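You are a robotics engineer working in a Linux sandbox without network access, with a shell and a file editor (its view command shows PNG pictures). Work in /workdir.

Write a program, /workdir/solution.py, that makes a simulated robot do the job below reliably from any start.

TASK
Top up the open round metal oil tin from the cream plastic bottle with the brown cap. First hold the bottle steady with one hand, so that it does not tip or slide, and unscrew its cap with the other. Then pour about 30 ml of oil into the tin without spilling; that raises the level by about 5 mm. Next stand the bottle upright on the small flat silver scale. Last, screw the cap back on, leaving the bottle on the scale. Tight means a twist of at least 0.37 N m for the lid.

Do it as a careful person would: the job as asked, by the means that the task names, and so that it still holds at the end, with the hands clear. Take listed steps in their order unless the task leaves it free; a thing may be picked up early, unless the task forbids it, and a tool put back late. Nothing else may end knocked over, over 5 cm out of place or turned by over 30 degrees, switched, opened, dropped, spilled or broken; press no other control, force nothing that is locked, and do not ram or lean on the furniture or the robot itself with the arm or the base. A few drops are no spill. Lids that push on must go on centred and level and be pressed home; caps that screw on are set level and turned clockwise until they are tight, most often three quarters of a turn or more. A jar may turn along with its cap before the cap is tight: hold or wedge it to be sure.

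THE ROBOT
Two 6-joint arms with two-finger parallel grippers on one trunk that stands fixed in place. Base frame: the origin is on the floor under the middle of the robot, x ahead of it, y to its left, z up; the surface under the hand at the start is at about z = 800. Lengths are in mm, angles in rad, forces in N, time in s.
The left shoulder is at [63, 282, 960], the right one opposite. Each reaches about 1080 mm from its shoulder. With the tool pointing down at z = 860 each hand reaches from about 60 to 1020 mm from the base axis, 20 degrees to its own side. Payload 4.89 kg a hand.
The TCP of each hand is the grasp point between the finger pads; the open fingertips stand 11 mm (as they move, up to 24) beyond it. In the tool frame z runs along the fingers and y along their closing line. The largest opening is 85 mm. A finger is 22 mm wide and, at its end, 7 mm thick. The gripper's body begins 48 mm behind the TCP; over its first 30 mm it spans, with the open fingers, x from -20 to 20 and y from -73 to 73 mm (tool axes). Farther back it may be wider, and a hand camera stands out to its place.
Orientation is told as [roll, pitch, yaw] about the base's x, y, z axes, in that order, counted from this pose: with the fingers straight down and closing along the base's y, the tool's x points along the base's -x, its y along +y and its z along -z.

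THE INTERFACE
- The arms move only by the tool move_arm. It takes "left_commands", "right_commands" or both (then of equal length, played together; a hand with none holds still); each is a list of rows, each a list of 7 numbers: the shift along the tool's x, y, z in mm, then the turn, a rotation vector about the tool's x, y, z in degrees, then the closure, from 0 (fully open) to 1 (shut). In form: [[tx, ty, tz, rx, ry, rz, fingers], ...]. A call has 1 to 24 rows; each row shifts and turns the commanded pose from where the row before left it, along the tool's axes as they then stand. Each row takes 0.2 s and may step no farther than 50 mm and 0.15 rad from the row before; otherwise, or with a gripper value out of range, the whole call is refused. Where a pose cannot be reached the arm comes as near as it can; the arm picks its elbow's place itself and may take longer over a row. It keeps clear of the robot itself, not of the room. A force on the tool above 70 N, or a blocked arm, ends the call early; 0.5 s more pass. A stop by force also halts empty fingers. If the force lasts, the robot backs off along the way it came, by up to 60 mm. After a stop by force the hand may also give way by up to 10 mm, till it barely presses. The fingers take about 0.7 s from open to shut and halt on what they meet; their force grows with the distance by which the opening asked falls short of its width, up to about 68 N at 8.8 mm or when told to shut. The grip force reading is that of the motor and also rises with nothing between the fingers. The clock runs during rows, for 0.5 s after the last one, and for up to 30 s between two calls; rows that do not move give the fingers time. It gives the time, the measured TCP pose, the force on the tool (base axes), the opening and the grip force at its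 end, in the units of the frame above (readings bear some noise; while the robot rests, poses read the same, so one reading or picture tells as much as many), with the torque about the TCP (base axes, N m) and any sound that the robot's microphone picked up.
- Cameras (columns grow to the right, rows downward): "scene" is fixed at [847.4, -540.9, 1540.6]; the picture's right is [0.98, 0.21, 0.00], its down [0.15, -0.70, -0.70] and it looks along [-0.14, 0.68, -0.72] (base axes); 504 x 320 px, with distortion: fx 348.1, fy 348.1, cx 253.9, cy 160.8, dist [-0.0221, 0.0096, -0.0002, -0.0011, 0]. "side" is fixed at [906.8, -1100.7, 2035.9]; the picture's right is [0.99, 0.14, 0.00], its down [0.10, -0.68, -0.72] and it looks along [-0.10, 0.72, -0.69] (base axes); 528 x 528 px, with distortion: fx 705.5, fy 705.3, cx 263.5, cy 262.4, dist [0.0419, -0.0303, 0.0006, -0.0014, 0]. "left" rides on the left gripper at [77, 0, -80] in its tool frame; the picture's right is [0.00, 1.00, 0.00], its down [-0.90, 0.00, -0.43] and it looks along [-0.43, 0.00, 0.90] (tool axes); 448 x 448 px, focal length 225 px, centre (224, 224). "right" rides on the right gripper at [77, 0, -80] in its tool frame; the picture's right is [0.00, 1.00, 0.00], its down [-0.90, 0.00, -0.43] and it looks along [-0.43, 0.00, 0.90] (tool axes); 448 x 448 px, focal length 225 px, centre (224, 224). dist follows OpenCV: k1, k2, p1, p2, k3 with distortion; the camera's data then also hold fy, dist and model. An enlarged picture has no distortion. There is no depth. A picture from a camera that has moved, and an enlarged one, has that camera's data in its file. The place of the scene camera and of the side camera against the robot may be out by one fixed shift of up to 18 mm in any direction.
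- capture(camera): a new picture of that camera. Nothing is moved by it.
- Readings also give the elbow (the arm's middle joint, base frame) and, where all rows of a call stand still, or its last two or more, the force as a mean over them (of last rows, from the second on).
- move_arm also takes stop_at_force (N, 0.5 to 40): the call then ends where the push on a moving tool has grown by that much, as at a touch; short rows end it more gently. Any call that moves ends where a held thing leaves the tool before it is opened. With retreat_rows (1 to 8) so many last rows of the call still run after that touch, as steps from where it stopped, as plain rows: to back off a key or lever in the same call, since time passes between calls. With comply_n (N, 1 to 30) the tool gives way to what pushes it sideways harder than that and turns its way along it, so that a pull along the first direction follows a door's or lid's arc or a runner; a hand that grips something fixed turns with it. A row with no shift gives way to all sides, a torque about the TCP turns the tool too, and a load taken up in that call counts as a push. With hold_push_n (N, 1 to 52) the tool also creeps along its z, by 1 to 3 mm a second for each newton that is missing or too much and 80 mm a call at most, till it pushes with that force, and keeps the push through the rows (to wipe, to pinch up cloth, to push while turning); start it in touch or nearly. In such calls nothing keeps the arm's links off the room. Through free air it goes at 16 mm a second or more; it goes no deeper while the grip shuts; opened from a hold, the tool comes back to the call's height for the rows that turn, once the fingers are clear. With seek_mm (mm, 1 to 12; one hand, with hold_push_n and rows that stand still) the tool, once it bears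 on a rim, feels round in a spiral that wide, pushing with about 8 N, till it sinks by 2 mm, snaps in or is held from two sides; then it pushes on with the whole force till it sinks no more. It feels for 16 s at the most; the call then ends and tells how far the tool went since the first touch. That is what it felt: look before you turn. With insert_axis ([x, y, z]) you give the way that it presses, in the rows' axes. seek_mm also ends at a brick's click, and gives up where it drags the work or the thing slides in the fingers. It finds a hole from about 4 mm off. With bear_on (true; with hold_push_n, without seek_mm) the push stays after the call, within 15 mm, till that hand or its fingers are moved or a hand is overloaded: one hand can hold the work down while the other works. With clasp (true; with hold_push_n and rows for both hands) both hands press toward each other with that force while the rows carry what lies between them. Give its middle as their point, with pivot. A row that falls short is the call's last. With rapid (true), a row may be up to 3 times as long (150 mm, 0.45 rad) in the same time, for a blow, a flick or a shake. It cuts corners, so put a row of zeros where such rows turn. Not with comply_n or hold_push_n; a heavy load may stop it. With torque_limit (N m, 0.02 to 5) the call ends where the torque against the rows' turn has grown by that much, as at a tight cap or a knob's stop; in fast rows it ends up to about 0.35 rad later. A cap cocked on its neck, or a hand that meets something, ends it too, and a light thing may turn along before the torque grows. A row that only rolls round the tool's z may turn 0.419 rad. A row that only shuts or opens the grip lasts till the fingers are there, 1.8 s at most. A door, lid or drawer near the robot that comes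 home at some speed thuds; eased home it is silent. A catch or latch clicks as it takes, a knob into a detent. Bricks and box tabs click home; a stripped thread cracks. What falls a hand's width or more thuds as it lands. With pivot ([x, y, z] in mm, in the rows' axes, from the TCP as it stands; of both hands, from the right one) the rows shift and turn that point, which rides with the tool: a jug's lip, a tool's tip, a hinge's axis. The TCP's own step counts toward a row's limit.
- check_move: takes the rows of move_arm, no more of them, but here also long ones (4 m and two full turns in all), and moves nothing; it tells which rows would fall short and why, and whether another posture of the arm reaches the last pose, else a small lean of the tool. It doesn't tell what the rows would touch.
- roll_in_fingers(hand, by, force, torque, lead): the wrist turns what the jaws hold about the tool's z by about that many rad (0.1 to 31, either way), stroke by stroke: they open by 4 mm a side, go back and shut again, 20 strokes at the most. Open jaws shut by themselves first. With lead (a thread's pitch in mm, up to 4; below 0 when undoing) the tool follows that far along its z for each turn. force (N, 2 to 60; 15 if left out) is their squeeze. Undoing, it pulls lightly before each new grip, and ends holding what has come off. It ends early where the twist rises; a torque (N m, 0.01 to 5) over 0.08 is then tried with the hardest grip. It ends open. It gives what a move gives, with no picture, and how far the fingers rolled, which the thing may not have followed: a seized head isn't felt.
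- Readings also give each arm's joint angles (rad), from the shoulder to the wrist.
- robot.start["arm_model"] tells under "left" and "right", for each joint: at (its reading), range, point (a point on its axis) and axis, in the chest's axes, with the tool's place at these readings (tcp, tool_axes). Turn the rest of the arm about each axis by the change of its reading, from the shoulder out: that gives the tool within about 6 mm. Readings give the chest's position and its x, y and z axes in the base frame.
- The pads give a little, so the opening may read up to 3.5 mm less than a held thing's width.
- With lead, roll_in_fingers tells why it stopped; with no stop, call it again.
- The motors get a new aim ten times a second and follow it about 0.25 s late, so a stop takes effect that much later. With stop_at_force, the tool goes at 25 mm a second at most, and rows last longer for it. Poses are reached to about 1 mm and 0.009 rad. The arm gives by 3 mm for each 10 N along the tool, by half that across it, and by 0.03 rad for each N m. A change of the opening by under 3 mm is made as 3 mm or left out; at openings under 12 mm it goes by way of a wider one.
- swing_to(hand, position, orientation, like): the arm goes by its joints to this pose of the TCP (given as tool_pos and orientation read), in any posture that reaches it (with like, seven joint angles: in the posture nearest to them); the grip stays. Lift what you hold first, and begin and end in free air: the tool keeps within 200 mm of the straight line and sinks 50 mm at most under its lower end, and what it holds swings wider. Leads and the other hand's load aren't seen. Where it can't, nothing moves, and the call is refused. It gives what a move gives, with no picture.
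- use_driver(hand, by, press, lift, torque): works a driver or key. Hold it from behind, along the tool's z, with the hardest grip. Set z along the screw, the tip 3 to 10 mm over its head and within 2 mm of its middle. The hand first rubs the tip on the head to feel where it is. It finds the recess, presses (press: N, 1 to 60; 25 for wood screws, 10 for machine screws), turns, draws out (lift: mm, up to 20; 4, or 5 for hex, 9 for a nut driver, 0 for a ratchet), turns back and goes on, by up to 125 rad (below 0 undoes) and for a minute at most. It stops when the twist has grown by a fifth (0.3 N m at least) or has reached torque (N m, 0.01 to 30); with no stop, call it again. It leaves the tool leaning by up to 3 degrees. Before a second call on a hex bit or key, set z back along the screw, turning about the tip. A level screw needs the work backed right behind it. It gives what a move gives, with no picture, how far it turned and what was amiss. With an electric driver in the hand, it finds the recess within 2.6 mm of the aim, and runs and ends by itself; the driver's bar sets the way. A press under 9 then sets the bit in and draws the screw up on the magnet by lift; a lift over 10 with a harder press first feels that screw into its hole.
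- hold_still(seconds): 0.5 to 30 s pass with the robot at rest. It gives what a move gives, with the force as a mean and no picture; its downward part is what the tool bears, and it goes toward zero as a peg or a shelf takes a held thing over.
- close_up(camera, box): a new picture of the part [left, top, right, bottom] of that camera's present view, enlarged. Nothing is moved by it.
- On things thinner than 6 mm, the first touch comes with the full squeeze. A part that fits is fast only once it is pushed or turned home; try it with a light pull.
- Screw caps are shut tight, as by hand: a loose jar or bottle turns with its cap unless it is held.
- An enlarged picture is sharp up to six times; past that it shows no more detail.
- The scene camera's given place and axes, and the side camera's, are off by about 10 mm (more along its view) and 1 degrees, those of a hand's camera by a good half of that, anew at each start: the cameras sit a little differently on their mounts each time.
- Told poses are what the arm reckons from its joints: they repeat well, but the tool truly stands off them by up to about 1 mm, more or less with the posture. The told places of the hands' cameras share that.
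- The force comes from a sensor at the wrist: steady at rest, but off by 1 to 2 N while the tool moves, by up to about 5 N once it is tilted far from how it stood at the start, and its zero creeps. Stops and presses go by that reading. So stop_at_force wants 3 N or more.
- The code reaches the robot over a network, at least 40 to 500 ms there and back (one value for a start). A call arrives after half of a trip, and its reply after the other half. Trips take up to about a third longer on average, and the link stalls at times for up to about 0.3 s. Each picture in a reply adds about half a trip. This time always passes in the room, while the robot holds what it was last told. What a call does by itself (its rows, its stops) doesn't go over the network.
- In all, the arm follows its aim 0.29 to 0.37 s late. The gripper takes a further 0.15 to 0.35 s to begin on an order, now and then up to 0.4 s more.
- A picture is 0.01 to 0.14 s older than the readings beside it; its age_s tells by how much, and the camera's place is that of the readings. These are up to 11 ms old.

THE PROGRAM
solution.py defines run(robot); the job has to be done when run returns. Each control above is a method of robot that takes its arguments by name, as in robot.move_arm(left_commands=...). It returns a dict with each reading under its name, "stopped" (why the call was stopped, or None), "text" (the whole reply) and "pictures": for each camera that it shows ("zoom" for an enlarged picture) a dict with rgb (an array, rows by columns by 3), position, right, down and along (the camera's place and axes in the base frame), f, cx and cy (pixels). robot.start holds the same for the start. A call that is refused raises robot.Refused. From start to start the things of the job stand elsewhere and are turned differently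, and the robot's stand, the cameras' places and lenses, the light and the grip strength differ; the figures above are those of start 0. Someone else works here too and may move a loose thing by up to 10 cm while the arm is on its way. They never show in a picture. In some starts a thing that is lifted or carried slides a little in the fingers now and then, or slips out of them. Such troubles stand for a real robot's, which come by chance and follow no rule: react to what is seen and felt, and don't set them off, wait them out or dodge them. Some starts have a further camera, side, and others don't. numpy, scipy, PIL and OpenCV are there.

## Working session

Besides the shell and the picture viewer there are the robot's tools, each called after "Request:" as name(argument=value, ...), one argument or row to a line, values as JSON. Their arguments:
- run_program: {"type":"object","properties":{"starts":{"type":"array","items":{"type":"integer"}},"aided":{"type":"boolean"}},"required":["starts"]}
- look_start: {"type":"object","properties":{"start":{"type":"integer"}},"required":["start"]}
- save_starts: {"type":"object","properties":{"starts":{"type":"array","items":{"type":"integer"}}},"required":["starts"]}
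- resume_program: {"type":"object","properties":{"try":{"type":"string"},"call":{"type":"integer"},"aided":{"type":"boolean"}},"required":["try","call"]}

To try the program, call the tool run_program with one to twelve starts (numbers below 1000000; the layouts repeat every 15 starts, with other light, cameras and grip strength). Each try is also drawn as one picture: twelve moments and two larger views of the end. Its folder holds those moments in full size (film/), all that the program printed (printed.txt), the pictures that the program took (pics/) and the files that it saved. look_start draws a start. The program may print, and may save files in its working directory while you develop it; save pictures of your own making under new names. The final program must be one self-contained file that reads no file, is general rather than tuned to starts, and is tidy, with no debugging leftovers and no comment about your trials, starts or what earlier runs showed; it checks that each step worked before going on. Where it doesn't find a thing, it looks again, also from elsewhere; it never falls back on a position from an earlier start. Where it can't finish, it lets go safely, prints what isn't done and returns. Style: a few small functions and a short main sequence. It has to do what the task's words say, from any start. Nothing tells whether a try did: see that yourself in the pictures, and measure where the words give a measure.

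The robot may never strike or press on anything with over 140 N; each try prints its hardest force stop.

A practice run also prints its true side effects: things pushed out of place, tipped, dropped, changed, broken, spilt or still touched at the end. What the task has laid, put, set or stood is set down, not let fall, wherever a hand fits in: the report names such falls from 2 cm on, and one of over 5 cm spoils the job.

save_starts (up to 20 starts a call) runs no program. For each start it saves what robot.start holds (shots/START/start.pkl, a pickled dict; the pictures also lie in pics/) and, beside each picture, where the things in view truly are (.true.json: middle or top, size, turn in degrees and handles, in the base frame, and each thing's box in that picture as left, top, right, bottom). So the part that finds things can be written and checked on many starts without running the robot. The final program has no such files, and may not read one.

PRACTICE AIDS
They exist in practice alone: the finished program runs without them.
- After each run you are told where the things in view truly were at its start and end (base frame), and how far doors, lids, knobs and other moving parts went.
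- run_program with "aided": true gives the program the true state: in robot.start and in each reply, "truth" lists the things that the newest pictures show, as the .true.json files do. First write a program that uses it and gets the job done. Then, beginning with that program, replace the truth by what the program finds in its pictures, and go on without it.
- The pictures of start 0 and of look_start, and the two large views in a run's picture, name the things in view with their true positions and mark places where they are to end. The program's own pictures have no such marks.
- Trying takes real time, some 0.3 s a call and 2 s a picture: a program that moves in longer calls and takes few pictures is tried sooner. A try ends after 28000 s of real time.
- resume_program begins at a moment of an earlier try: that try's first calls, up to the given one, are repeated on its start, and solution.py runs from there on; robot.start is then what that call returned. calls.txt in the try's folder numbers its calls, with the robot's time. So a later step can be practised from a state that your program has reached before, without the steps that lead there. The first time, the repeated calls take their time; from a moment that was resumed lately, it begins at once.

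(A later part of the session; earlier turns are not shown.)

View /workdir/my/all_scene.png

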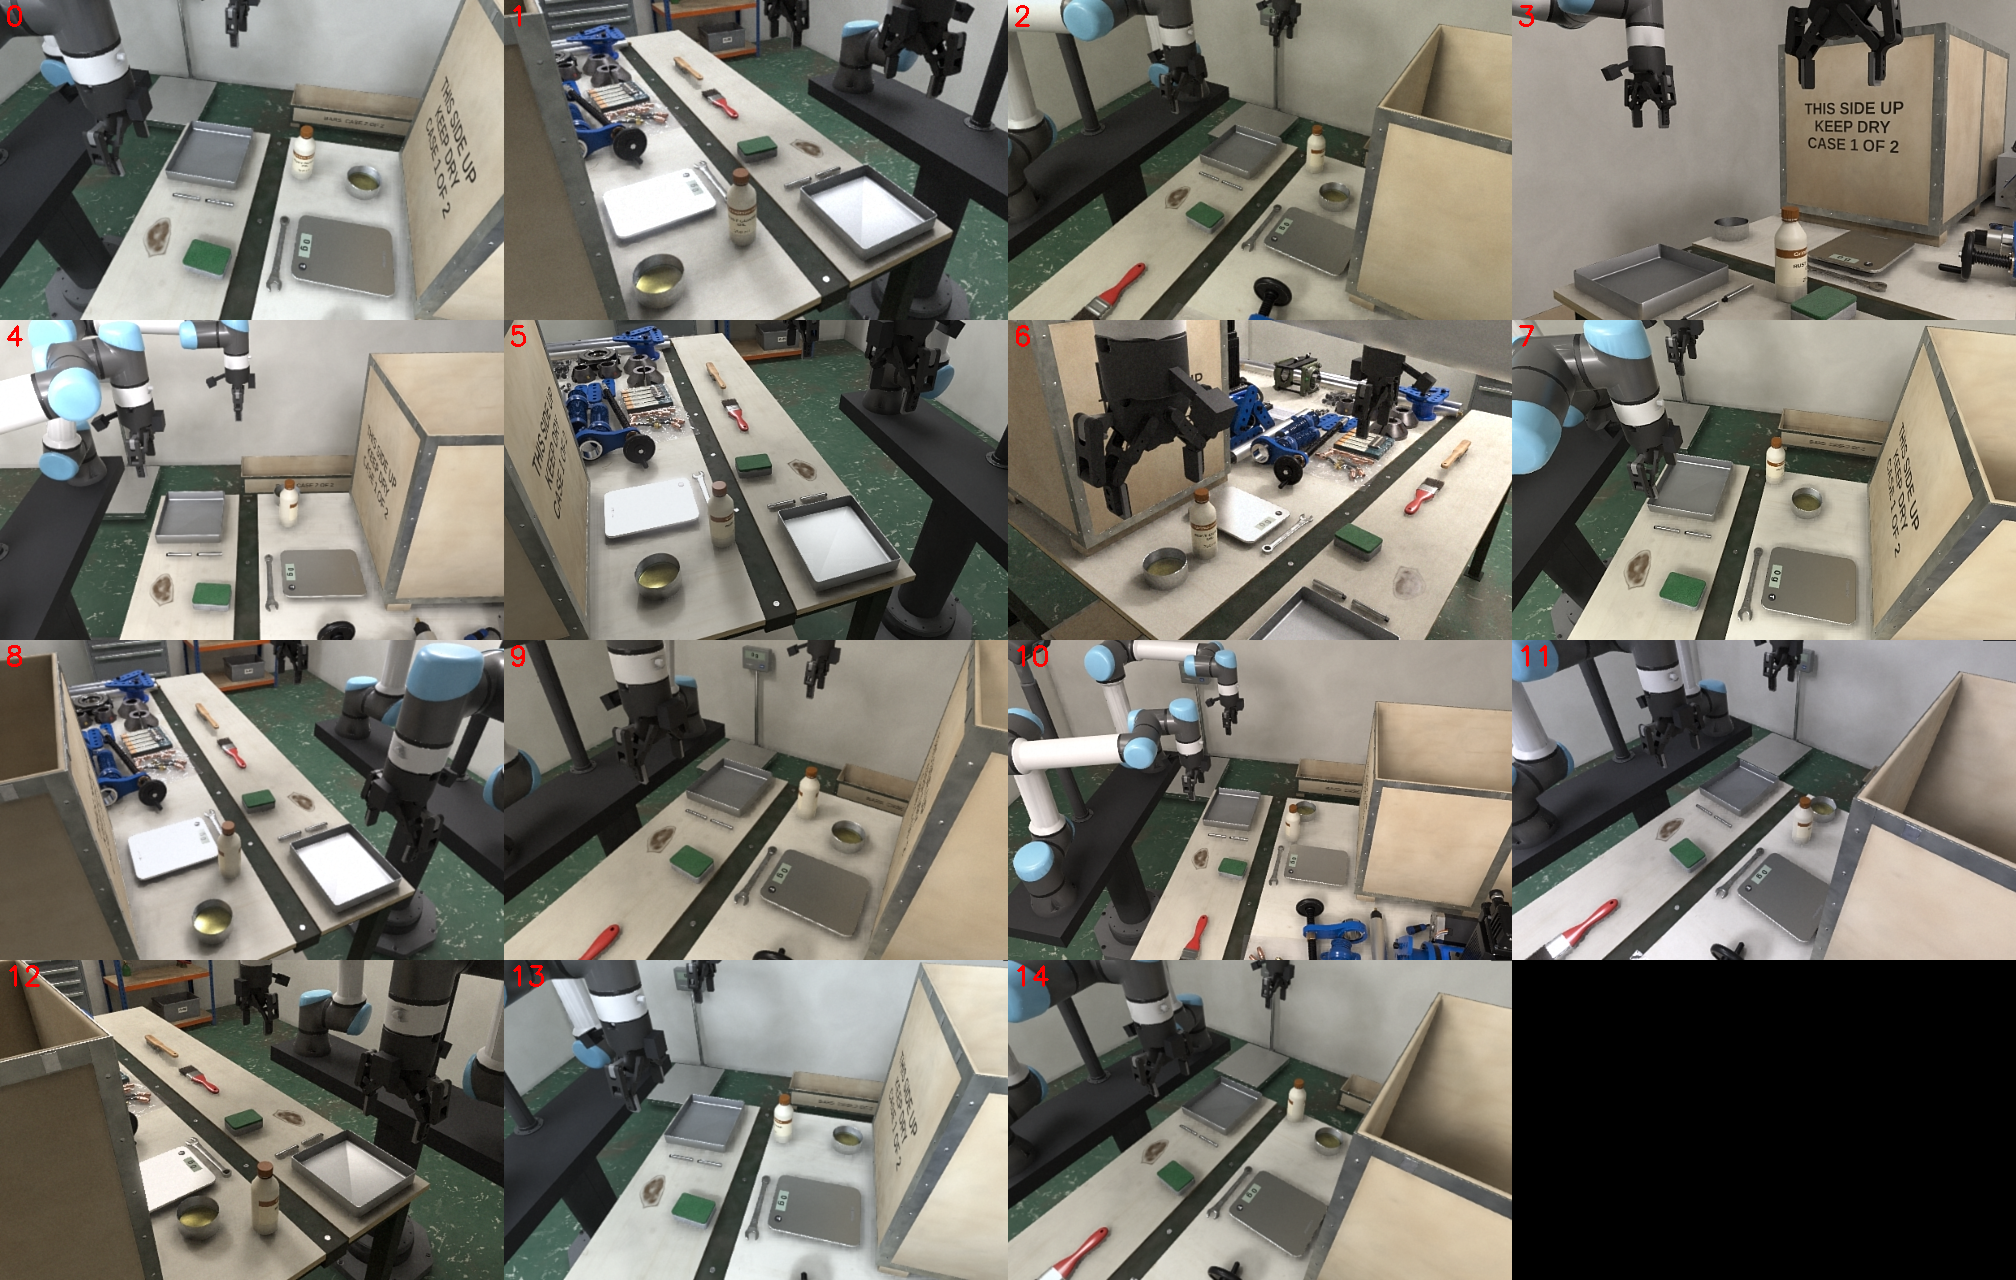

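View /workdir/my/all_side.png

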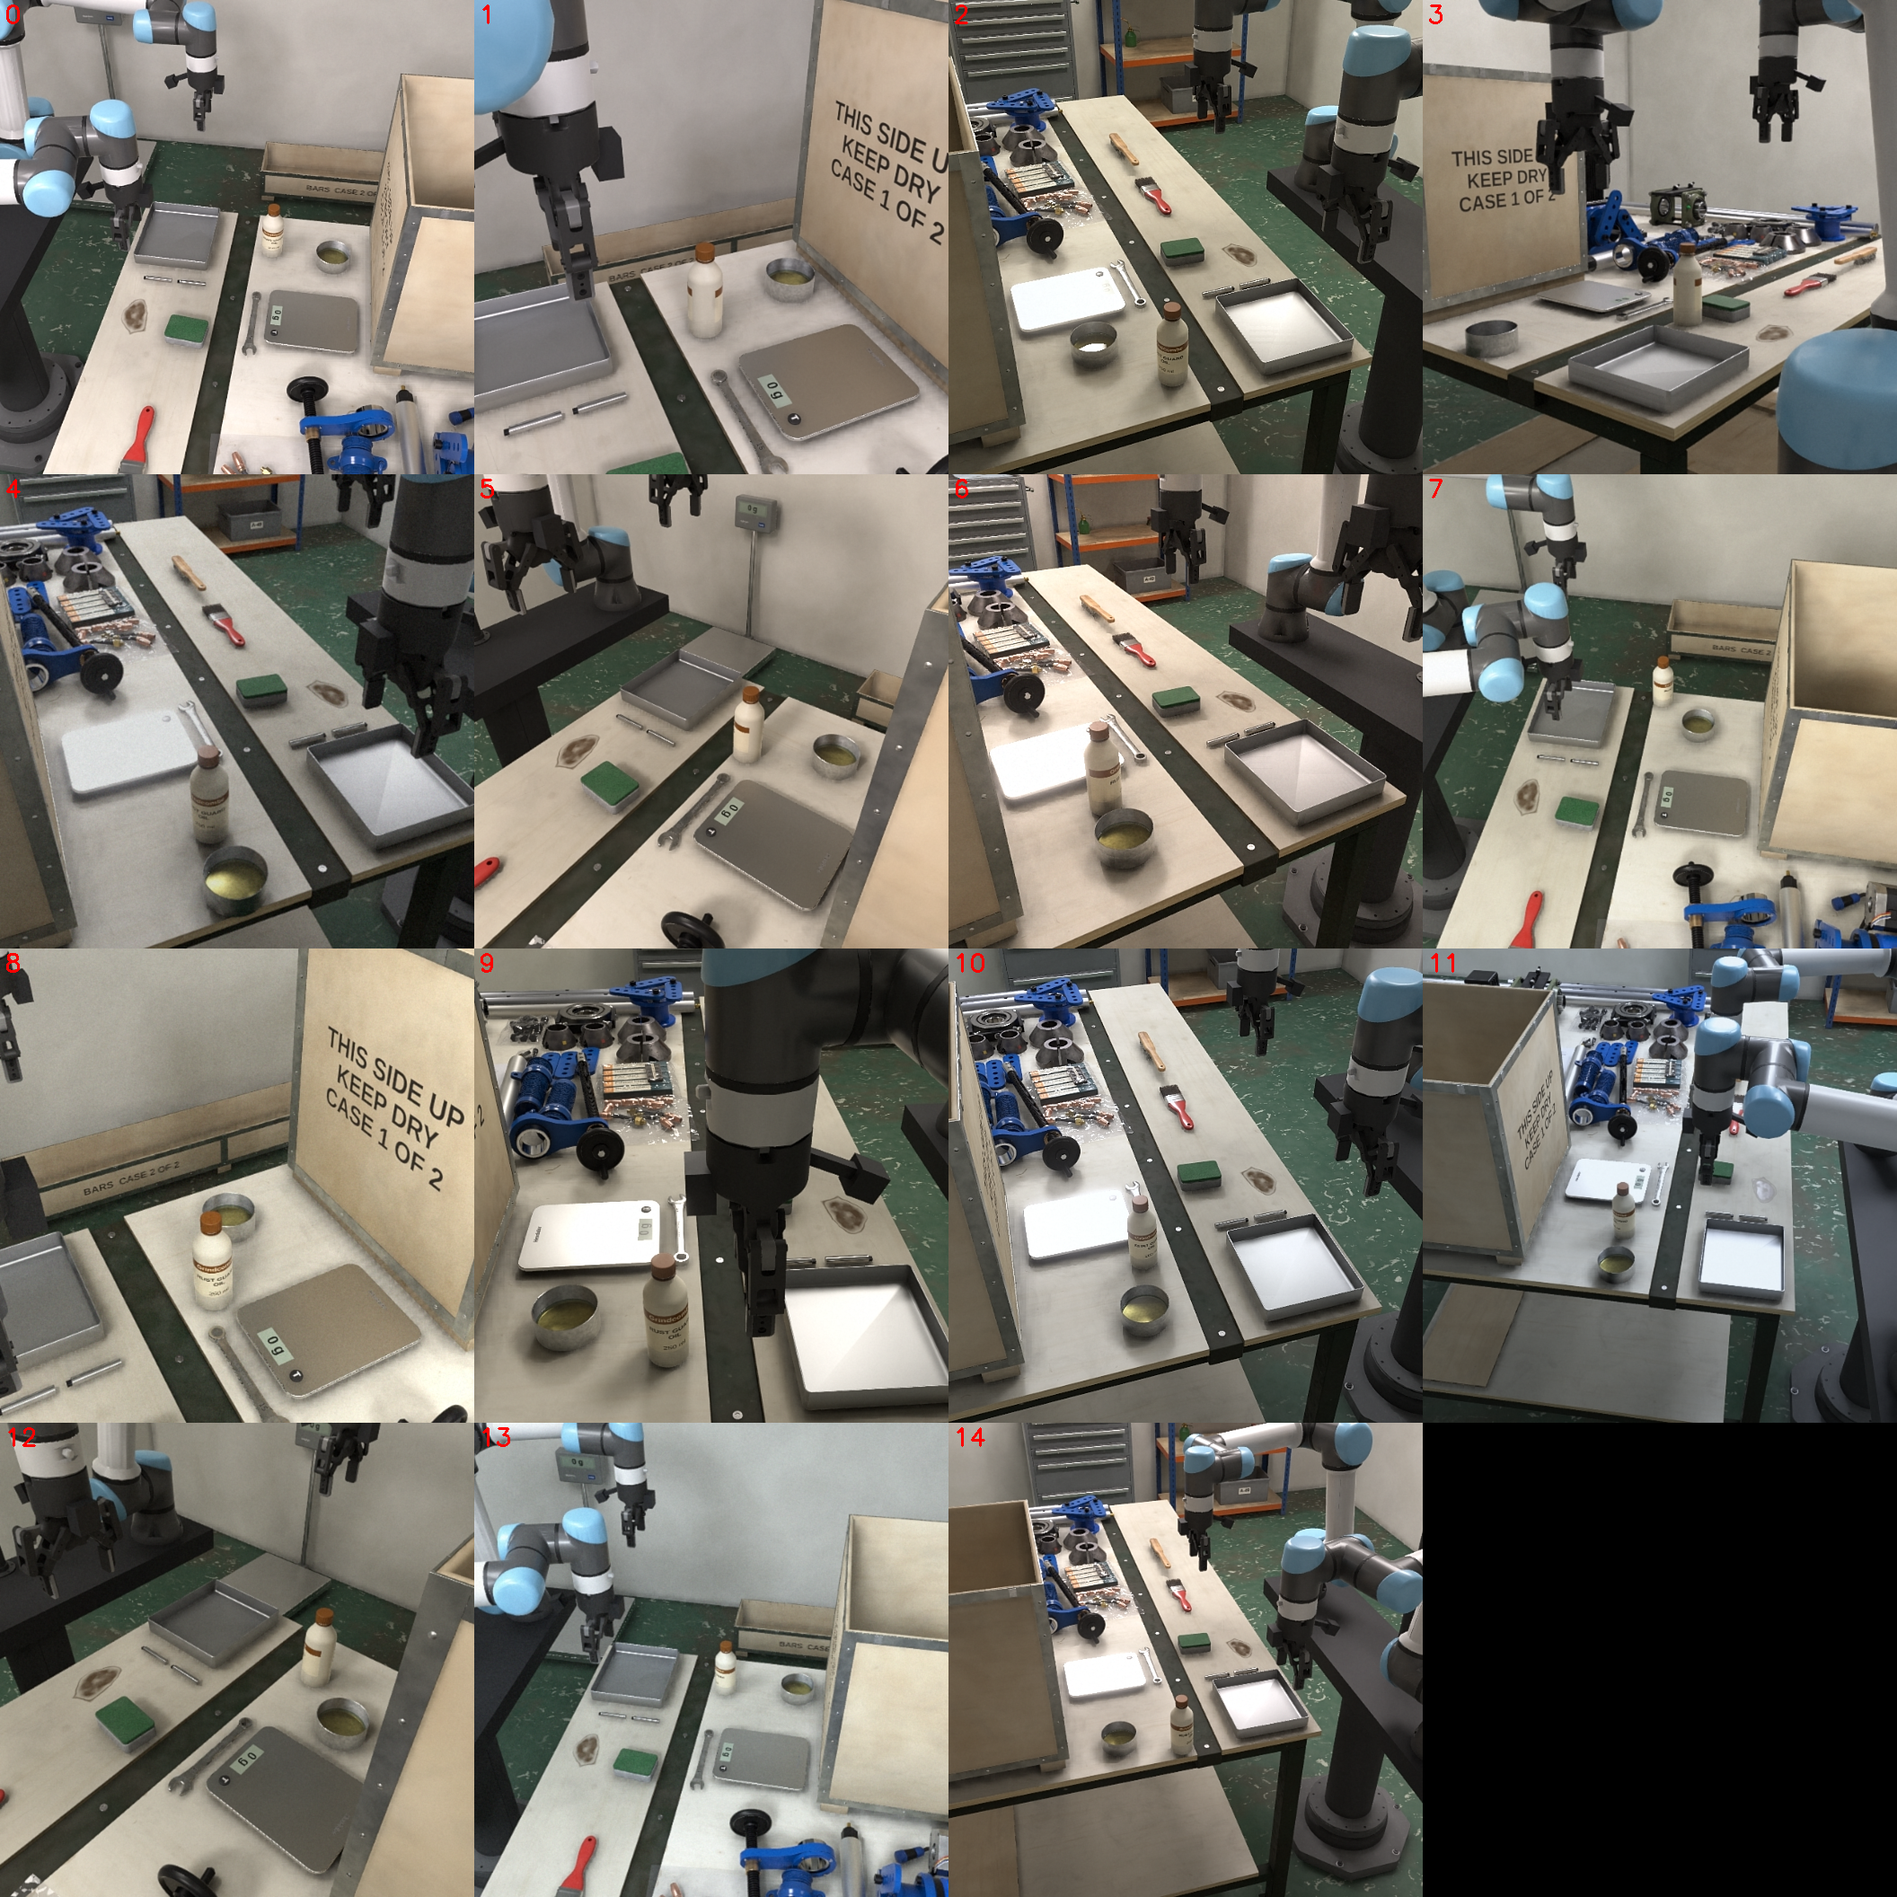

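View /workdir/my/all_right.png

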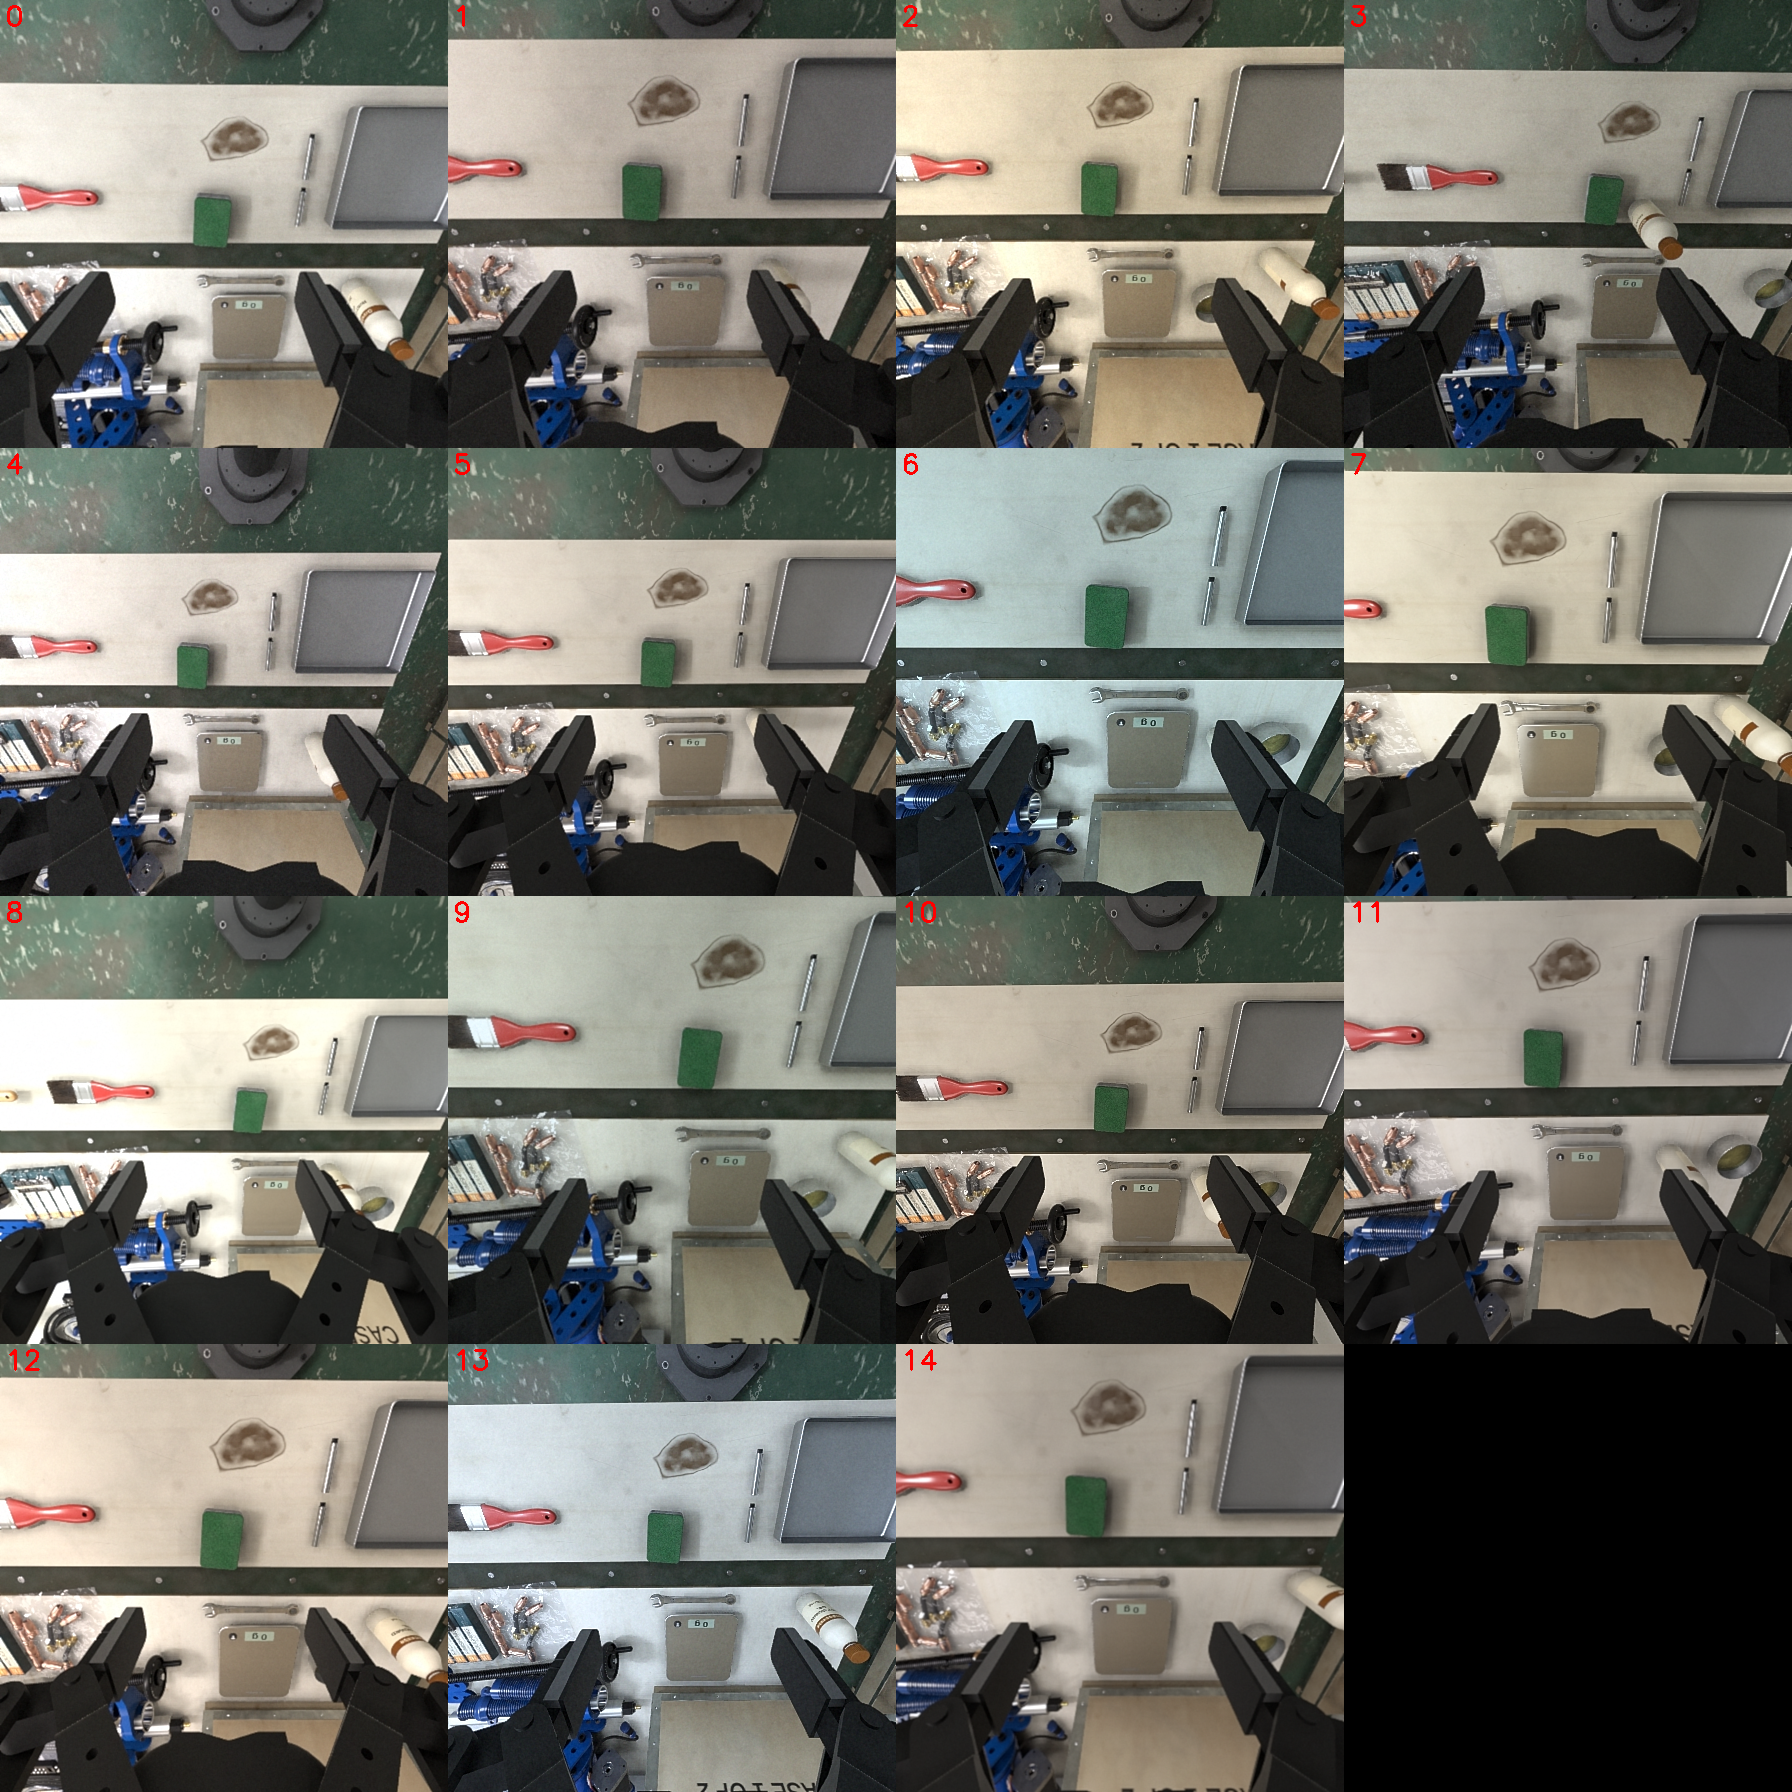

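```bash
cd /workdir; cat > kin.py <<'E'
import pickle,numpy as np
from scipy.spatial.transform import Rotation as Rot
R0=np.diag([-1.,1.,-1.])
def ori(r): return Rot.from_euler('xyz',r).as_matrix()@R0
if __name__=='__main__':
  np.set_printoptions(precision=3,suppress=True,linewidth=200)
  for n in range(20):
    s=pickle.load(open(f'shots/{n}/start.pkl','rb'))
    o=[]
    for h in ['left','right']:
        p=s['pictures'][h];R=ori(s[h+'_orientation'])
        o+= [R.T@(p['position']-s[h+'_tool_pos']),R.T@p['along'],p['f'],p['rgb'].shape[:2],p.get('dist')]
    print(n,*o)
E
python3 kin.py; python3 -c "import numpy,scipy,cv2,PIL;print(numpy.__version__,scipy.__version__,cv2.__version__,PIL.__version__)"; python3 -c "import matplotlib" ; python3 -c "import mujoco"
```

```text
0 [ 76.5   0.8 -79.3] [-0.43   0.     0.903] 224.9 (448, 448) None [ 76.9    -0.177 -79.5  ] [-0.43  -0.     0.903] 224.9 (448, 448) None
1 [ 76.2  -0.6 -79.3] [-0.431 -0.001  0.902] 224.9 (448, 448) None [ 77.3   0.6 -79.3] [-0.431 -0.001  0.902] 224.9 (448, 448) None
2 [ 77.6  -0.1 -79.2] [-0.431  0.001  0.902] 224.9 (448, 448) None [ 76.5  -0.2 -79.4] [-0.43   0.     0.903] 224.9 (448, 448) None
3 [ 76.8   0.7 -79.3] [-0.431 -0.     0.902] 224.9 (448, 448) None [ 77.3  -0.4 -79.2] [-0.43   0.     0.903] 224.9 (448, 448) None
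4 [ 76.242  -0.9   -79.253] [-0.429 -0.001  0.903] 224.9 (448, 448) None [ 77.143   0.445 -79.254] [-0.43  -0.     0.903] 224.9 (448, 448) None
5 [ 76.2  -0.4 -79.4] [-0.429  0.     0.903] 224.9 (448, 448) None [ 77.201   0.287 -79.301] [-0.429  0.002  0.903] 224.9 (448, 448) None
6 [ 77.8  -0.8 -79.4] [-0.429 -0.     0.903] 224.9 (448, 448) None [ 76.6     0.105 -79.3  ] [-0.429 -0.     0.903] 224.9 (448, 448) None
7 [ 76.3  -0.4 -79.2] [-0.431 -0.001  0.902] 224.9 (448, 448) None [ 82.6     0.353 -76.699] [-0.431 -0.001  0.902] 224.9 (448, 448) None
8 [ 77.5  -0.3 -79.5] [-0.43   0.     0.903] 224.9 (448, 448) None [ 76.5     0.041 -79.7  ] [-0.429  0.001  0.903] 224.9 (448, 448) None
9 [ 76.9   0.7 -79.5] [-0.431 -0.001  0.902] 224.9 (448, 448) None [ 77.3  -0.4 -79.4] [-0.431 -0.002  0.902] 224.9 (448, 448) None
10 [ 76.958  -1.    -79.046] [-0.431  0.     0.902] 224.9 (448, 448) None [ 76.859   0.3   -79.446] [-0.431  0.     0.902] 224.9 (448, 448) None
11 [ 76.158  -0.352 -79.448] [-0.431  0.     0.902] 224.9 (448, 448) None [ 77.042   0.5   -79.154] [-0.429  0.     0.903] 224.9 (448, 448) None
12 [ 76.441  -0.5   -79.353] [-0.43   0.002  0.903] 224.9 (448, 448) None [ 77.041   0.3   -79.554] [-0.43   0.002  0.903] 224.9 (448, 448) None
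13 [ 77.258  -0.7   -79.146] [-0.429  0.     0.903] 224.9 (448, 448) None [ 76.541   0.2   -79.553] [-0.428 -0.001  0.904] 224.9 (448, 448) None
14 [ 76.4   0.9 -79.6] [-0.431  0.001  0.902] 224.9 (448, 448) None [ 77.4  -0.2 -79.2] [-0.432  0.     0.902] 224.9 (448, 448) None
15 [ 77.941  -0.356 -79.356] [-0.43   0.001  0.903] 224.9 (448, 448) None [ 76.241   0.2   -79.453] [-0.429  0.001  0.903] 224.9 (448, 448) None
16 [ 76.7   0.9 -79.2] [-0.43  -0.     0.903] 224.9 (448, 448) None [ 77.6  -0.3 -78.9] [-0.431 -0.     0.902] 224.9 (448, 448) None
17 [ 77.9   0.6 -79.3] [-0.43   0.001  0.903] 224.9 (448, 448) None [ 77.   -0.3 -79.2] [-0.43   0.002  0.903] 224.9 (448, 448) None
18 [ 76.1  -0.1 -79.3] [-0.429  0.     0.903] 224.9 (448, 448) None [ 77.299   0.196 -79.501] [-0.429 -0.     0.903] 224.9 (448, 448) None
19 [ 77.657   0.4   -78.645] [-0.431 -0.     0.902] 224.9 (448, 448) None [ 76.54   -0.553 -79.453] [-0.429  0.001  0.903] 224.9 (448, 448) None
2.3.5 1.16.1 4.12.0 12.3.0Traceback (most recent call last):
  File "<string>", line 1, in <module>
    import matplotlib
ModuleNotFoundError: No module named 'matplotlib'
```

```bash
cd /workdir; cat > kin.py <<'E'
import pickle,numpy as np
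from scipy.spatial.transform import Rotation as Rot
R0=np.diag([-1.,1.,-1.])
def ori(r): return Rot.from_euler('xyz',r).as_matrix()@R0
def rv(v): return Rot.from_rotvec(v).as_matrix()
def rod(a,t):
    K=np.array([[0,-a[2],a[1]],[a[2],0,-a[0]],[-a[1],a[0],0]])
    return np.eye(3)+np.sin(t)*K+(1-np.cos(t))*K@K
class Chain:
    def __init__(s,start,hand):
        m=start['arm_model'][hand]; s.idx=[i for i,r in enumerate(m['range']) if r[1]>r[0]]
        c=np.array(start['chest position'])
        s.at=np.array(m['at'])[s.idx]; s.rng=np.array(m['range'])[s.idx]
        s.pt=np.array(m['point'])[s.idx]+c; s.ax=np.array(m['axis'])[s.idx]; s.ax/=np.linalg.norm(s.ax,axis=1)[:,None]
        s.p0=np.array(m['tcp'])+c; s.R0=Rot.from_matrix(np.array(m['tool_axes']).T).as_matrix()
    def fk(s,q):
        R=np.eye(3);t=np.zeros(3);P=[];A=[]
        for a,p,d in zip(s.ax,s.pt,q-s.at):
            P.append(R@p+t);A.append(R@a)
            Q=rod(a,d); t=t+R@(p-Q@p); R=R@Q
        return R@s.p0+t,R@s.R0,np.array(P),np.array(A)
    def ik(s,p,R,q,it=60):
        q=np.array(q,float)
        for k in range(it):
            pp,RR,P,A=s.fk(q)
            e=np.r_[p-pp,300*Rot.from_matrix(R@RR.T).as_rotvec()]
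            if np.linalg.norm(e)<0.05: break
            J=np.r_[np.cross(A,pp-P).T,300*A.T]
            d=J.T@np.linalg.solve(J@J.T+25*np.eye(6),e)
            q=np.clip(q+d*min(1,0.3/np.abs(d).max()),s.rng[:,0],s.rng[:,1])
        return q,np.linalg.norm(e)
def tool(heading,lean,cam_up):
    """tool z leaning 'lean' deg from straight down toward heading; y level"""
    h,l=np.radians([heading,lean])
    z=np.array([np.cos(h)*np.sin(l),np.sin(h)*np.sin(l),-np.cos(l)])
    x=np.array([np.cos(h)*np.cos(l),np.sin(h)*np.cos(l),np.sin(l)])*(1 if cam_up else -1)
    return np.c_[x,np.cross(z,x),z]
E
cat > t1.py <<'E'
from kin import *
np.set_printoptions(precision=2,suppress=True,linewidth=200)
s=pickle.load(open('shots/0/start.pkl','rb'))
L=Chain(s,'left');Rr=Chain(s,'right')
print(L.fk(L.at)[:2])
# left side grasp
for tgt in [(953,-100,908),(928,-80,908),(903,-150,908),(812,137,890),(620,-144,890),(694,245,890)]:
  for lean in (90,80,70):
    o=[]
    for h in range(30,-121,-10):
        q,e=L.ik(np.array(tgt),tool(h,lean,True),[0.4,0.7,1.2,-1.15+1,-1.2,0],200)
        q2,e2=L.ik(np.array(tgt),tool(h,lean,True),[0.4,0.7,1.2,3.4,-1.2,0],200)
        if e2<e-0.1:q,e=q2,e2
        if e<0.1:o.append(h); qq=q
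        if e<0.1 and h==-30: qs=q
    print('L',tgt,lean,o,qs)
for tgt in [(953,-100,975),(953,-50,975),(928,-50,975),(738,241,960),(812,137,960)]:
  for lean in (0,15,20,25,30,40,50,60):
    o=[]
    for h in range(-90,151,10):
        q,e=Rr.ik(np.array(tgt),tool(h,lean,False),Rr.at,200)
        if e<0.1:o.append(h)
    print('R',tgt,lean,o[:1],o[-1:])
E
python3 t1.py
```

```text
(array([ 603.6,  296.4, 1108.8]), array([[-1., -0., -0.],
       [-0.,  1., -0.],
       [ 0., -0., -1.]]))
L (953, -100, 908) 90 [-10, -20, -30, -40, -50] [ 0.36  1.22  0.59  0.25 -1.41  0.  ]
L (953, -100, 908) 80 [-20, -30, -40] [ 0.36  1.3   0.33 -0.12 -1.41 -0.03]
L (953, -100, 908) 70 [] [ 0.36  1.3   0.33 -0.12 -1.41 -0.03]
L (928, -80, 908) 90 [0, -10, -20, -30, -40, -50, -60] [ 0.35  1.11  0.82  0.36 -1.39  0.  ]
L (928, -80, 908) 80 [-10, -20, -30, -40, -50] [ 0.35  1.14  0.65  0.05 -1.4  -0.03]
L (928, -80, 908) 70 [-20, -30, -40] [ 0.35  1.26  0.32 -0.34 -1.41 -0.06]
L (903, -150, 908) 90 [-10, -20, -30, -40, -50, -60] [ 0.44  1.17  0.71  0.31 -1.49  0.  ]
L (903, -150, 908) 80 [-20, -30, -40, -50] [ 0.44  1.21  0.51 -0.02 -1.49 -0.01]
L (903, -150, 908) 70 [] [ 0.44  1.21  0.51 -0.02 -1.49 -0.01]
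L (812, 137, 890) 90 [30, 20, 10, 0, -10, -20, -30, -40, -50, -60, -70, -80, -90, -100] [ 0.05  0.73  1.66  0.82 -1.1   0.  ]
L (812, 137, 890) 80 [30, 20, 10, 0, -10, -20, -30, -40, -50, -60, -70, -80, -100, -110] [ 0.05  0.7   1.57  0.51 -1.11 -0.09]
L (812, 137, 890) 70 [30, 20, 10, 0, -10, -20, -30, -40, -50, -60, -70, -100, -110, -120] [ 0.06  0.71  1.45  0.2  -1.14 -0.17]
L (620, -144, 890) 90 [20, 10, 0, -10, -20, -30, -40, -50, -60, -70, -80, -90, -100, -110, -120] [ 0.66  0.73  1.67  0.82 -1.71 -0.  ]
L (620, -144, 890) 80 [20, 10, 0, -10, -20, -30, -40, -50, -60, -70, -80, -90, -100, -110] [ 0.66  0.7   1.58  0.53 -1.71  0.02]
L (620, -144, 890) 70 [20, 10, 0, -10, -20, -30, -40, -50, -60, -70, -80, -90, -100] [ 0.66  0.7   1.47  0.24 -1.7   0.05]
L (694, 245, 890) 90 [30, 20, 10, 0, -10, -20, -30, -40, -50, -60, -70, -80, -90] [-0.19  0.52  2.1   1.05 -0.86  0.  ]
L (694, 245, 890) 80 [30, 20, 10, 0, -10, -20, -30, -40, -50, -60, -70, -90, -100, -110, -120] [-0.19  0.47  2.01  0.68 -0.87 -0.15]
L (694, 245, 890) 70 [30, 20, 10, 0, -10, -20, -30, -40, -50, -60, -70, -90, -100, -110, -120] [-0.17  0.46  1.9   0.35 -0.93 -0.28]
R (953, -100, 975) 0 [] []
R (953, -100, 975) 15 [0] [40]
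R (953, -100, 975) 20 [-20] [60]
R (953, -100, 975) 25 [-30] [70]
R (953, -100, 975) 30 [-40] [80]
R (953, -100, 975) 40 [-40] [80]
R (953, -100, 975) 50 [-50] [90]
R (953, -100, 975) 60 [-50] [90]
R (953, -50, 975) 0 [] []
R (953, -50, 975) 15 [] []
R (953, -50, 975) 20 [0] [50]
R (953, -50, 975) 25 [-20] [60]
R (953, -50, 975) 30 [-30] [70]
R (953, -50, 975) 40 [-30] [80]
R (953, -50, 975) 50 [-40] [80]
R (953, -50, 975) 60 [-40] [90]
R (928, -50, 975) 0 [] []
R (928, -50, 975) 15 [-10] [50]
R (928, -50, 975) 20 [-20] [70]
R (928, -50, 975) 25 [-30] [80]
R (928, -50, 975) 30 [-40] [80]
R (928, -50, 975) 40 [-40] [90]
R (928, -50, 975) 50 [-50] [90]
R (928, -50, 975) 60 [-50] [90]
R (738, 241, 960) 0 [] []
R (738, 241, 960) 15 [10] [70]
R (738, 241, 960) 20 [0] [90]
R (738, 241, 960) 25 [-10] [100]
R (738, 241, 960) 30 [-20] [100]
R (738, 241, 960) 40 [-20] [110]
R (738, 241, 960) 50 [-20] [110]
R (738, 241, 960) 60 [-30] [110]
R (812, 137, 960) 0 [] []
R (812, 137, 960) 15 [-10] [80]
R (812, 137, 960) 20 [-20] [90]
R (812, 137, 960) 25 [-30] [100]
R (812, 137, 960) 30 [-30] [100]
R (812, 137, 960) 40 [-30] [110]
R (812, 137, 960) 50 [-40] [110]
R (812, 137, 960) 60 [-40] [110]
```

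```bash
cd /workdir; cat > solution.py <<'E'
import numpy as np, pickle
from kin import *
def project(p,X):
    d=np.array(X,float)-p['position']; z=d@p['along']
    return np.array([p['cx']+p['f']*(d@p['right'])/z,p['cy']+p['f']*(d@p['down'])/z])
def run(robot):
    s=robot.start; out={}
    T={t['name']:t for t in s['truth']} if isinstance(s['truth'],list) else s['truth']
    print(s['truth'])
    p=s['pictures']['side']
    for name,X,r in [('grip',np.array(s['left_tool_pos'])+[0,0,110],170),('bottle',[713,150,880],65),('tin',[853,94,820],50)]:
        u=project(p,X)
        z=robot.close_up(camera='side',box=[int(max(0,u[0]-r)),int(max(0,u[1]-r)),int(min(528,u[0]+r)),int(min(528,u[1]+r))])
        print(z['text'], {k:v for k,v in z['pictures']['zoom'].items() if k!='rgb'}, z['pictures']['zoom']['rgb'].shape)
        out[name]=z['pictures']['zoom']
    r=robot.move_arm(left_commands=[[0,0,-10,0,0,0,0]]*3)
    print(r['text'],r.keys(),r['pictures'].keys())
    r=robot.hold_still(seconds=2); print(r['text']); print({k:v for k,v in r.items() if k not in('text','pictures')})
    r=robot.check_move(left_commands=[[0,0,-10,0,0,0,0],[-900,0,0,0,0,0,0]]); print(r['text']); print(r.keys())
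    r=robot.capture(camera='left'); print(r['text'],r.keys())
    R=tool(-30,80,True); e=Rot.from_matrix(R@R0.T).as_euler('xyz')
    r=robot.swing_to(hand='left',position=[600,250,1050],orientation=list(e),like=[0.05,0.5,0,1.7,0.6,-1.1,0]); print(r['text'])
    z=robot.capture(camera='side');z=robot.capture(camera='scene');z=robot.capture(camera='left')
    pickle.dump(out,open('ex1.pkl','wb'))
E
```

```text
(no output)
```

Request:
run_program(
  starts=[9],
  aided=true,
)

```text
start 9: the program crashed; ended at 0 s after 0 calls; force stops 0; side effects: none; picture: runs/002_start9/film.png
truly, at the start (base frame, mm): bottle of rust guard oil middle [713.0, 150.0, 879.0], turned -159.0 degrees; open oil tin middle [853.0, 94.0, 820.0], turned 141.0 degrees; small parts scale pan top [853.0, -100.0, 818.0], turned -90.0 degrees; lid middle [713.0, 150.0, 953.0], turned -159.0 degrees; cleaning sponge middle [540.0, -180.0, 816.0]; spanner middle [693.0, -120.0, 804.0], turned -89.0 degrees; small parts scale tare button middle [749.0, -155.0, 819.0], slid to -0.0 (shut 0.0, open 2.0); round boring tool bit middle [517.0, -15.0, 806.0], turned -90.0 degrees; steel parts tray middle [450.0, 145.0, 817.0], turned -90.0 degrees; round boring tool bit middle [427.0, -15.0, 806.0], turned -90.0 degrees; oiling brush middle [500.0, -500.0, 808.0], turned -90.0 degrees; nozzle of the short torch neck middle [710.0, -483.0, 809.0], turned -148.0 degrees; small parts scale middle [835.0, -100.0, 809.0], turned -90.0 degrees
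truly, at the end (base frame, mm): bottle of rust guard oil middle [713.0, 150.0, 879.0], turned -159.0 degrees; open oil tin middle [853.0, 94.0, 820.0], turned 141.0 degrees; small parts scale pan top [853.0, -100.0, 818.0], turned -90.0 degrees; lid middle [713.0, 150.0, 953.0], turned -159.0 degrees; cleaning sponge middle [540.0, -180.0, 816.0]; spanner middle [693.0, -120.0, 804.0], turned -89.0 degrees; small parts scale tare button middle [749.0, -155.0, 819.0], slid to -0.0 (shut 0.0, open 2.0); round boring tool bit middle [517.0, -15.0, 806.0], turned -90.0 degrees; steel parts tray middle [450.0, 145.0, 817.0], turned -90.0 degrees; round boring tool bit middle [427.0, -15.0, 806.0], turned -90.0 degrees; oiling brush middle [500.0, -500.0, 808.0], turned -90.0 degrees; nozzle of the short torch neck middle [710.0, -483.0, 809.0], turned -148.0 degrees; small parts scale middle [835.0, -100.0, 809.0], turned -90.0 degrees
truly, parts that move: small parts scale tare button slides from 0 (shut) to 2 (open) mm: -0 at the start, -0 to -0 on the way, -0 at the end
Traceback (most recent call last):
  File "solution.py", line 2, in <module>
    from kin import *
ModuleNotFoundError: No module named 'kin'
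```

```bash
cd /workdir; mkdir -p dev; sed '/from kin import/d' solution.py > dev/ex1.py; cat kin.py dev/ex1.py > solution.py; sed -i 's/^def run(robot):/def run(robot):\n    import os; print(os.getcwd(), os.listdir("."))/' solution.py; ls -R runs | head -20
```

```text
runs:
002_start9

runs/002_start9:
film
film.png
pics
printed.txt
solution.py

runs/002_start9/film:
00_0s.png
01_0s.png
02_0s.png
03_0s.png
04_0s.png
05_0s.png
06_0s.png
07_0s.png
08_0s.png
```

Request:
run_program(
  starts=[9],
  aided=true,
)

```text
start 9: the program ran to its end; ended at 13 s after 11 calls; force stops 0; side effects: none; picture: runs/003_start9/film.png
truly, at the start (base frame, mm): bottle of rust guard oil middle [713.0, 150.0, 879.0], turned -159.0 degrees; open oil tin middle [853.0, 94.0, 820.0], turned 141.0 degrees; small parts scale pan top [853.0, -100.0, 818.0], turned -90.0 degrees; lid middle [713.0, 150.0, 953.0], turned -159.0 degrees; cleaning sponge middle [540.0, -180.0, 816.0]; spanner middle [693.0, -120.0, 804.0], turned -89.0 degrees; small parts scale tare button middle [749.0, -155.0, 819.0], slid to -0.0 (shut 0.0, open 2.0); round boring tool bit middle [517.0, -15.0, 806.0], turned -90.0 degrees; steel parts tray middle [450.0, 145.0, 817.0], turned -90.0 degrees; round boring tool bit middle [427.0, -15.0, 806.0], turned -90.0 degrees; oiling brush middle [500.0, -500.0, 808.0], turned -90.0 degrees; nozzle of the short torch neck middle [710.0, -483.0, 809.0], turned -148.0 degrees; small parts scale middle [835.0, -100.0, 809.0], turned -90.0 degrees
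truly, at the end (base frame, mm): bottle of rust guard oil middle [713.0, 150.0, 879.0], turned -159.0 degrees; open oil tin middle [853.0, 94.0, 820.0], turned 141.0 degrees; small parts scale pan top [853.0, -100.0, 818.0], turned -90.0 degrees; lid middle [713.0, 150.0, 953.0], turned -159.0 degrees; steel parts tray middle [450.0, 145.0, 817.0], turned -90.0 degrees; cleaning sponge middle [540.0, -180.0, 816.0]; round boring tool bit middle [517.0, -15.0, 806.0], turned -90.0 degrees; spanner middle [693.0, -120.0, 804.0], turned -89.0 degrees; small parts scale tare button middle [749.0, -155.0, 819.0], slid to -0.0 (shut 0.0, open 2.0); round boring tool bit middle [427.0, -15.0, 806.0], turned -90.0 degrees; oiling brush middle [500.0, -500.0, 808.0], turned -90.0 degrees; nozzle of the short torch neck middle [710.0, -483.0, 809.0], turned -148.0 degrees; small parts scale middle [835.0, -100.0, 809.0], turned -90.0 degrees
truly, parts that move: small parts scale tare button slides from 0 (shut) to 2 (open) mm: -0 at the start, -0 to -0 on the way, -0 at the end
eaning sponge', 'centre': [540.0, -180.0, 816.0], 'corners': [[587.0, -154.0, 803.0], [498.0, -146.0, 803.0], [493.0, -206.0, 803.0], [582.0, -214.0, 817.0]], 'top_z': 832.0}, {'name': 'spanner', 'centre': [693.0, -120.0, 804.0], 'size': [195.0, 34.0, 10.0], 'yaw': -89.0, 'tilt': 1, 'foot_top_z': [798.0, 810.0], 'handles': [[692.0, -121.0, 804.0]]}, {'name': 'small parts scale tare button', 'centre': [749.0, -155.0, 819.0], 'handles': [[749.0, -155.0, 821.0]], 'moves': 'slides', 'axis': [0.0, 0.0, -1.0], 'now': -0.0, 'shut_open': [0.0, 2.0]}, {'name': 'round boring tool bit', 'centre': [517.0, -15.0, 806.0], 'size': [12.0, 11.0, 75.0], 'yaw': -90.0, 'tilt': 90, 'foot_top_z': [800.0, 811.0]}, {'name':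 'round boring tool bit', 'centre': [427.0, -15.0, 806.0], 'size': [12.0, 11.0, 75.0], 'yaw': -90.0, 'tilt': 90, 'foot_top_z': [800.0, 811.0]}, {'name': 'steel parts tray', 'centre': [450.0, 145.0, 817.0], 'size': [220.0, 200.0, 35.0], 'yaw': -90.0, 'tilt': 0, 'foot_top_z': [800.0, 835.0]}, {'name': 'oiling brush', 'centre': [500.0, -500.0, 808.0], 'size': [220.0, 51.0, 17.0], 'yaw': -90.0, 'tilt': 0, 'foot_top_z': [800.0, 817.0], 'handles': [[500.0, -436.0, 808.0]]}, {'name': 'nozzle of the short torch neck', 'centre': [710.0, -483.0, 809.0], 'size': [18.0, 18.0, 37.0], 'yaw': -148.0, 'tilt': 90, 'foot_top_z': [800.0, 818.0]}, {'name': 'small parts scale', 'centre': [835.0, -100.0, 809.0], 'size': [170.0, 220.0, 18.0], 'yaw': -90.0, 'tilt': 0, 'foot_top_z': [800.0, 818.0]}]}
left hand would fall short: row 2 (row 2: joint 3 at its end (1 is at the shoulder); short by 664.0 mm and 0.0 rad; no clear posture reaches the last pose from here)
dict_keys(['stopped', 'text', 'left hand would fall short', 'truth', 'pictures'])
taken dict_keys(['stopped', 'text', 'taken', 'truth', 'pictures'])
time: 10.8
left_tool_pos: [600.1, 250.3, 1049.7]
left_orientation: [0.007, 1.401, 2.623]
left_wrist_force: [4.8, -0.9, 0.8]
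left_torque: [0.07, 0.24, -0.36]
left_width: 85.2
left_finger_force: 0.1
left_joint angles: [-0.26, -0.012, 0.0, 2.11, 0.29, -0.798, -0.166]
left_elbow: [57.3, 412.0, 1384.7]
right_tool_pos: [550.8, -222.9, 1136.5]
right_orientation: [0.0, 0.0, 0.0]
right_wrist_force: [1.0, 0.2, -0.2]
right_torque: [-0.04, 0.14, 0.0]
right_width: 85.2
right_finger_force: 0.0
right_joint angles: [0.126, 0.045, 0.0, 1.541, 1.587, 1.571, 0.126]
right_elbow: [78.0, -410.7, 1385.2]
chest position: [-0.0, -0.0, 960.0]
chest axes: [[1.0, 0.0, 0.0], [0.0, 1.0, 0.0], [0.0, 0.0, 1.0]]
```

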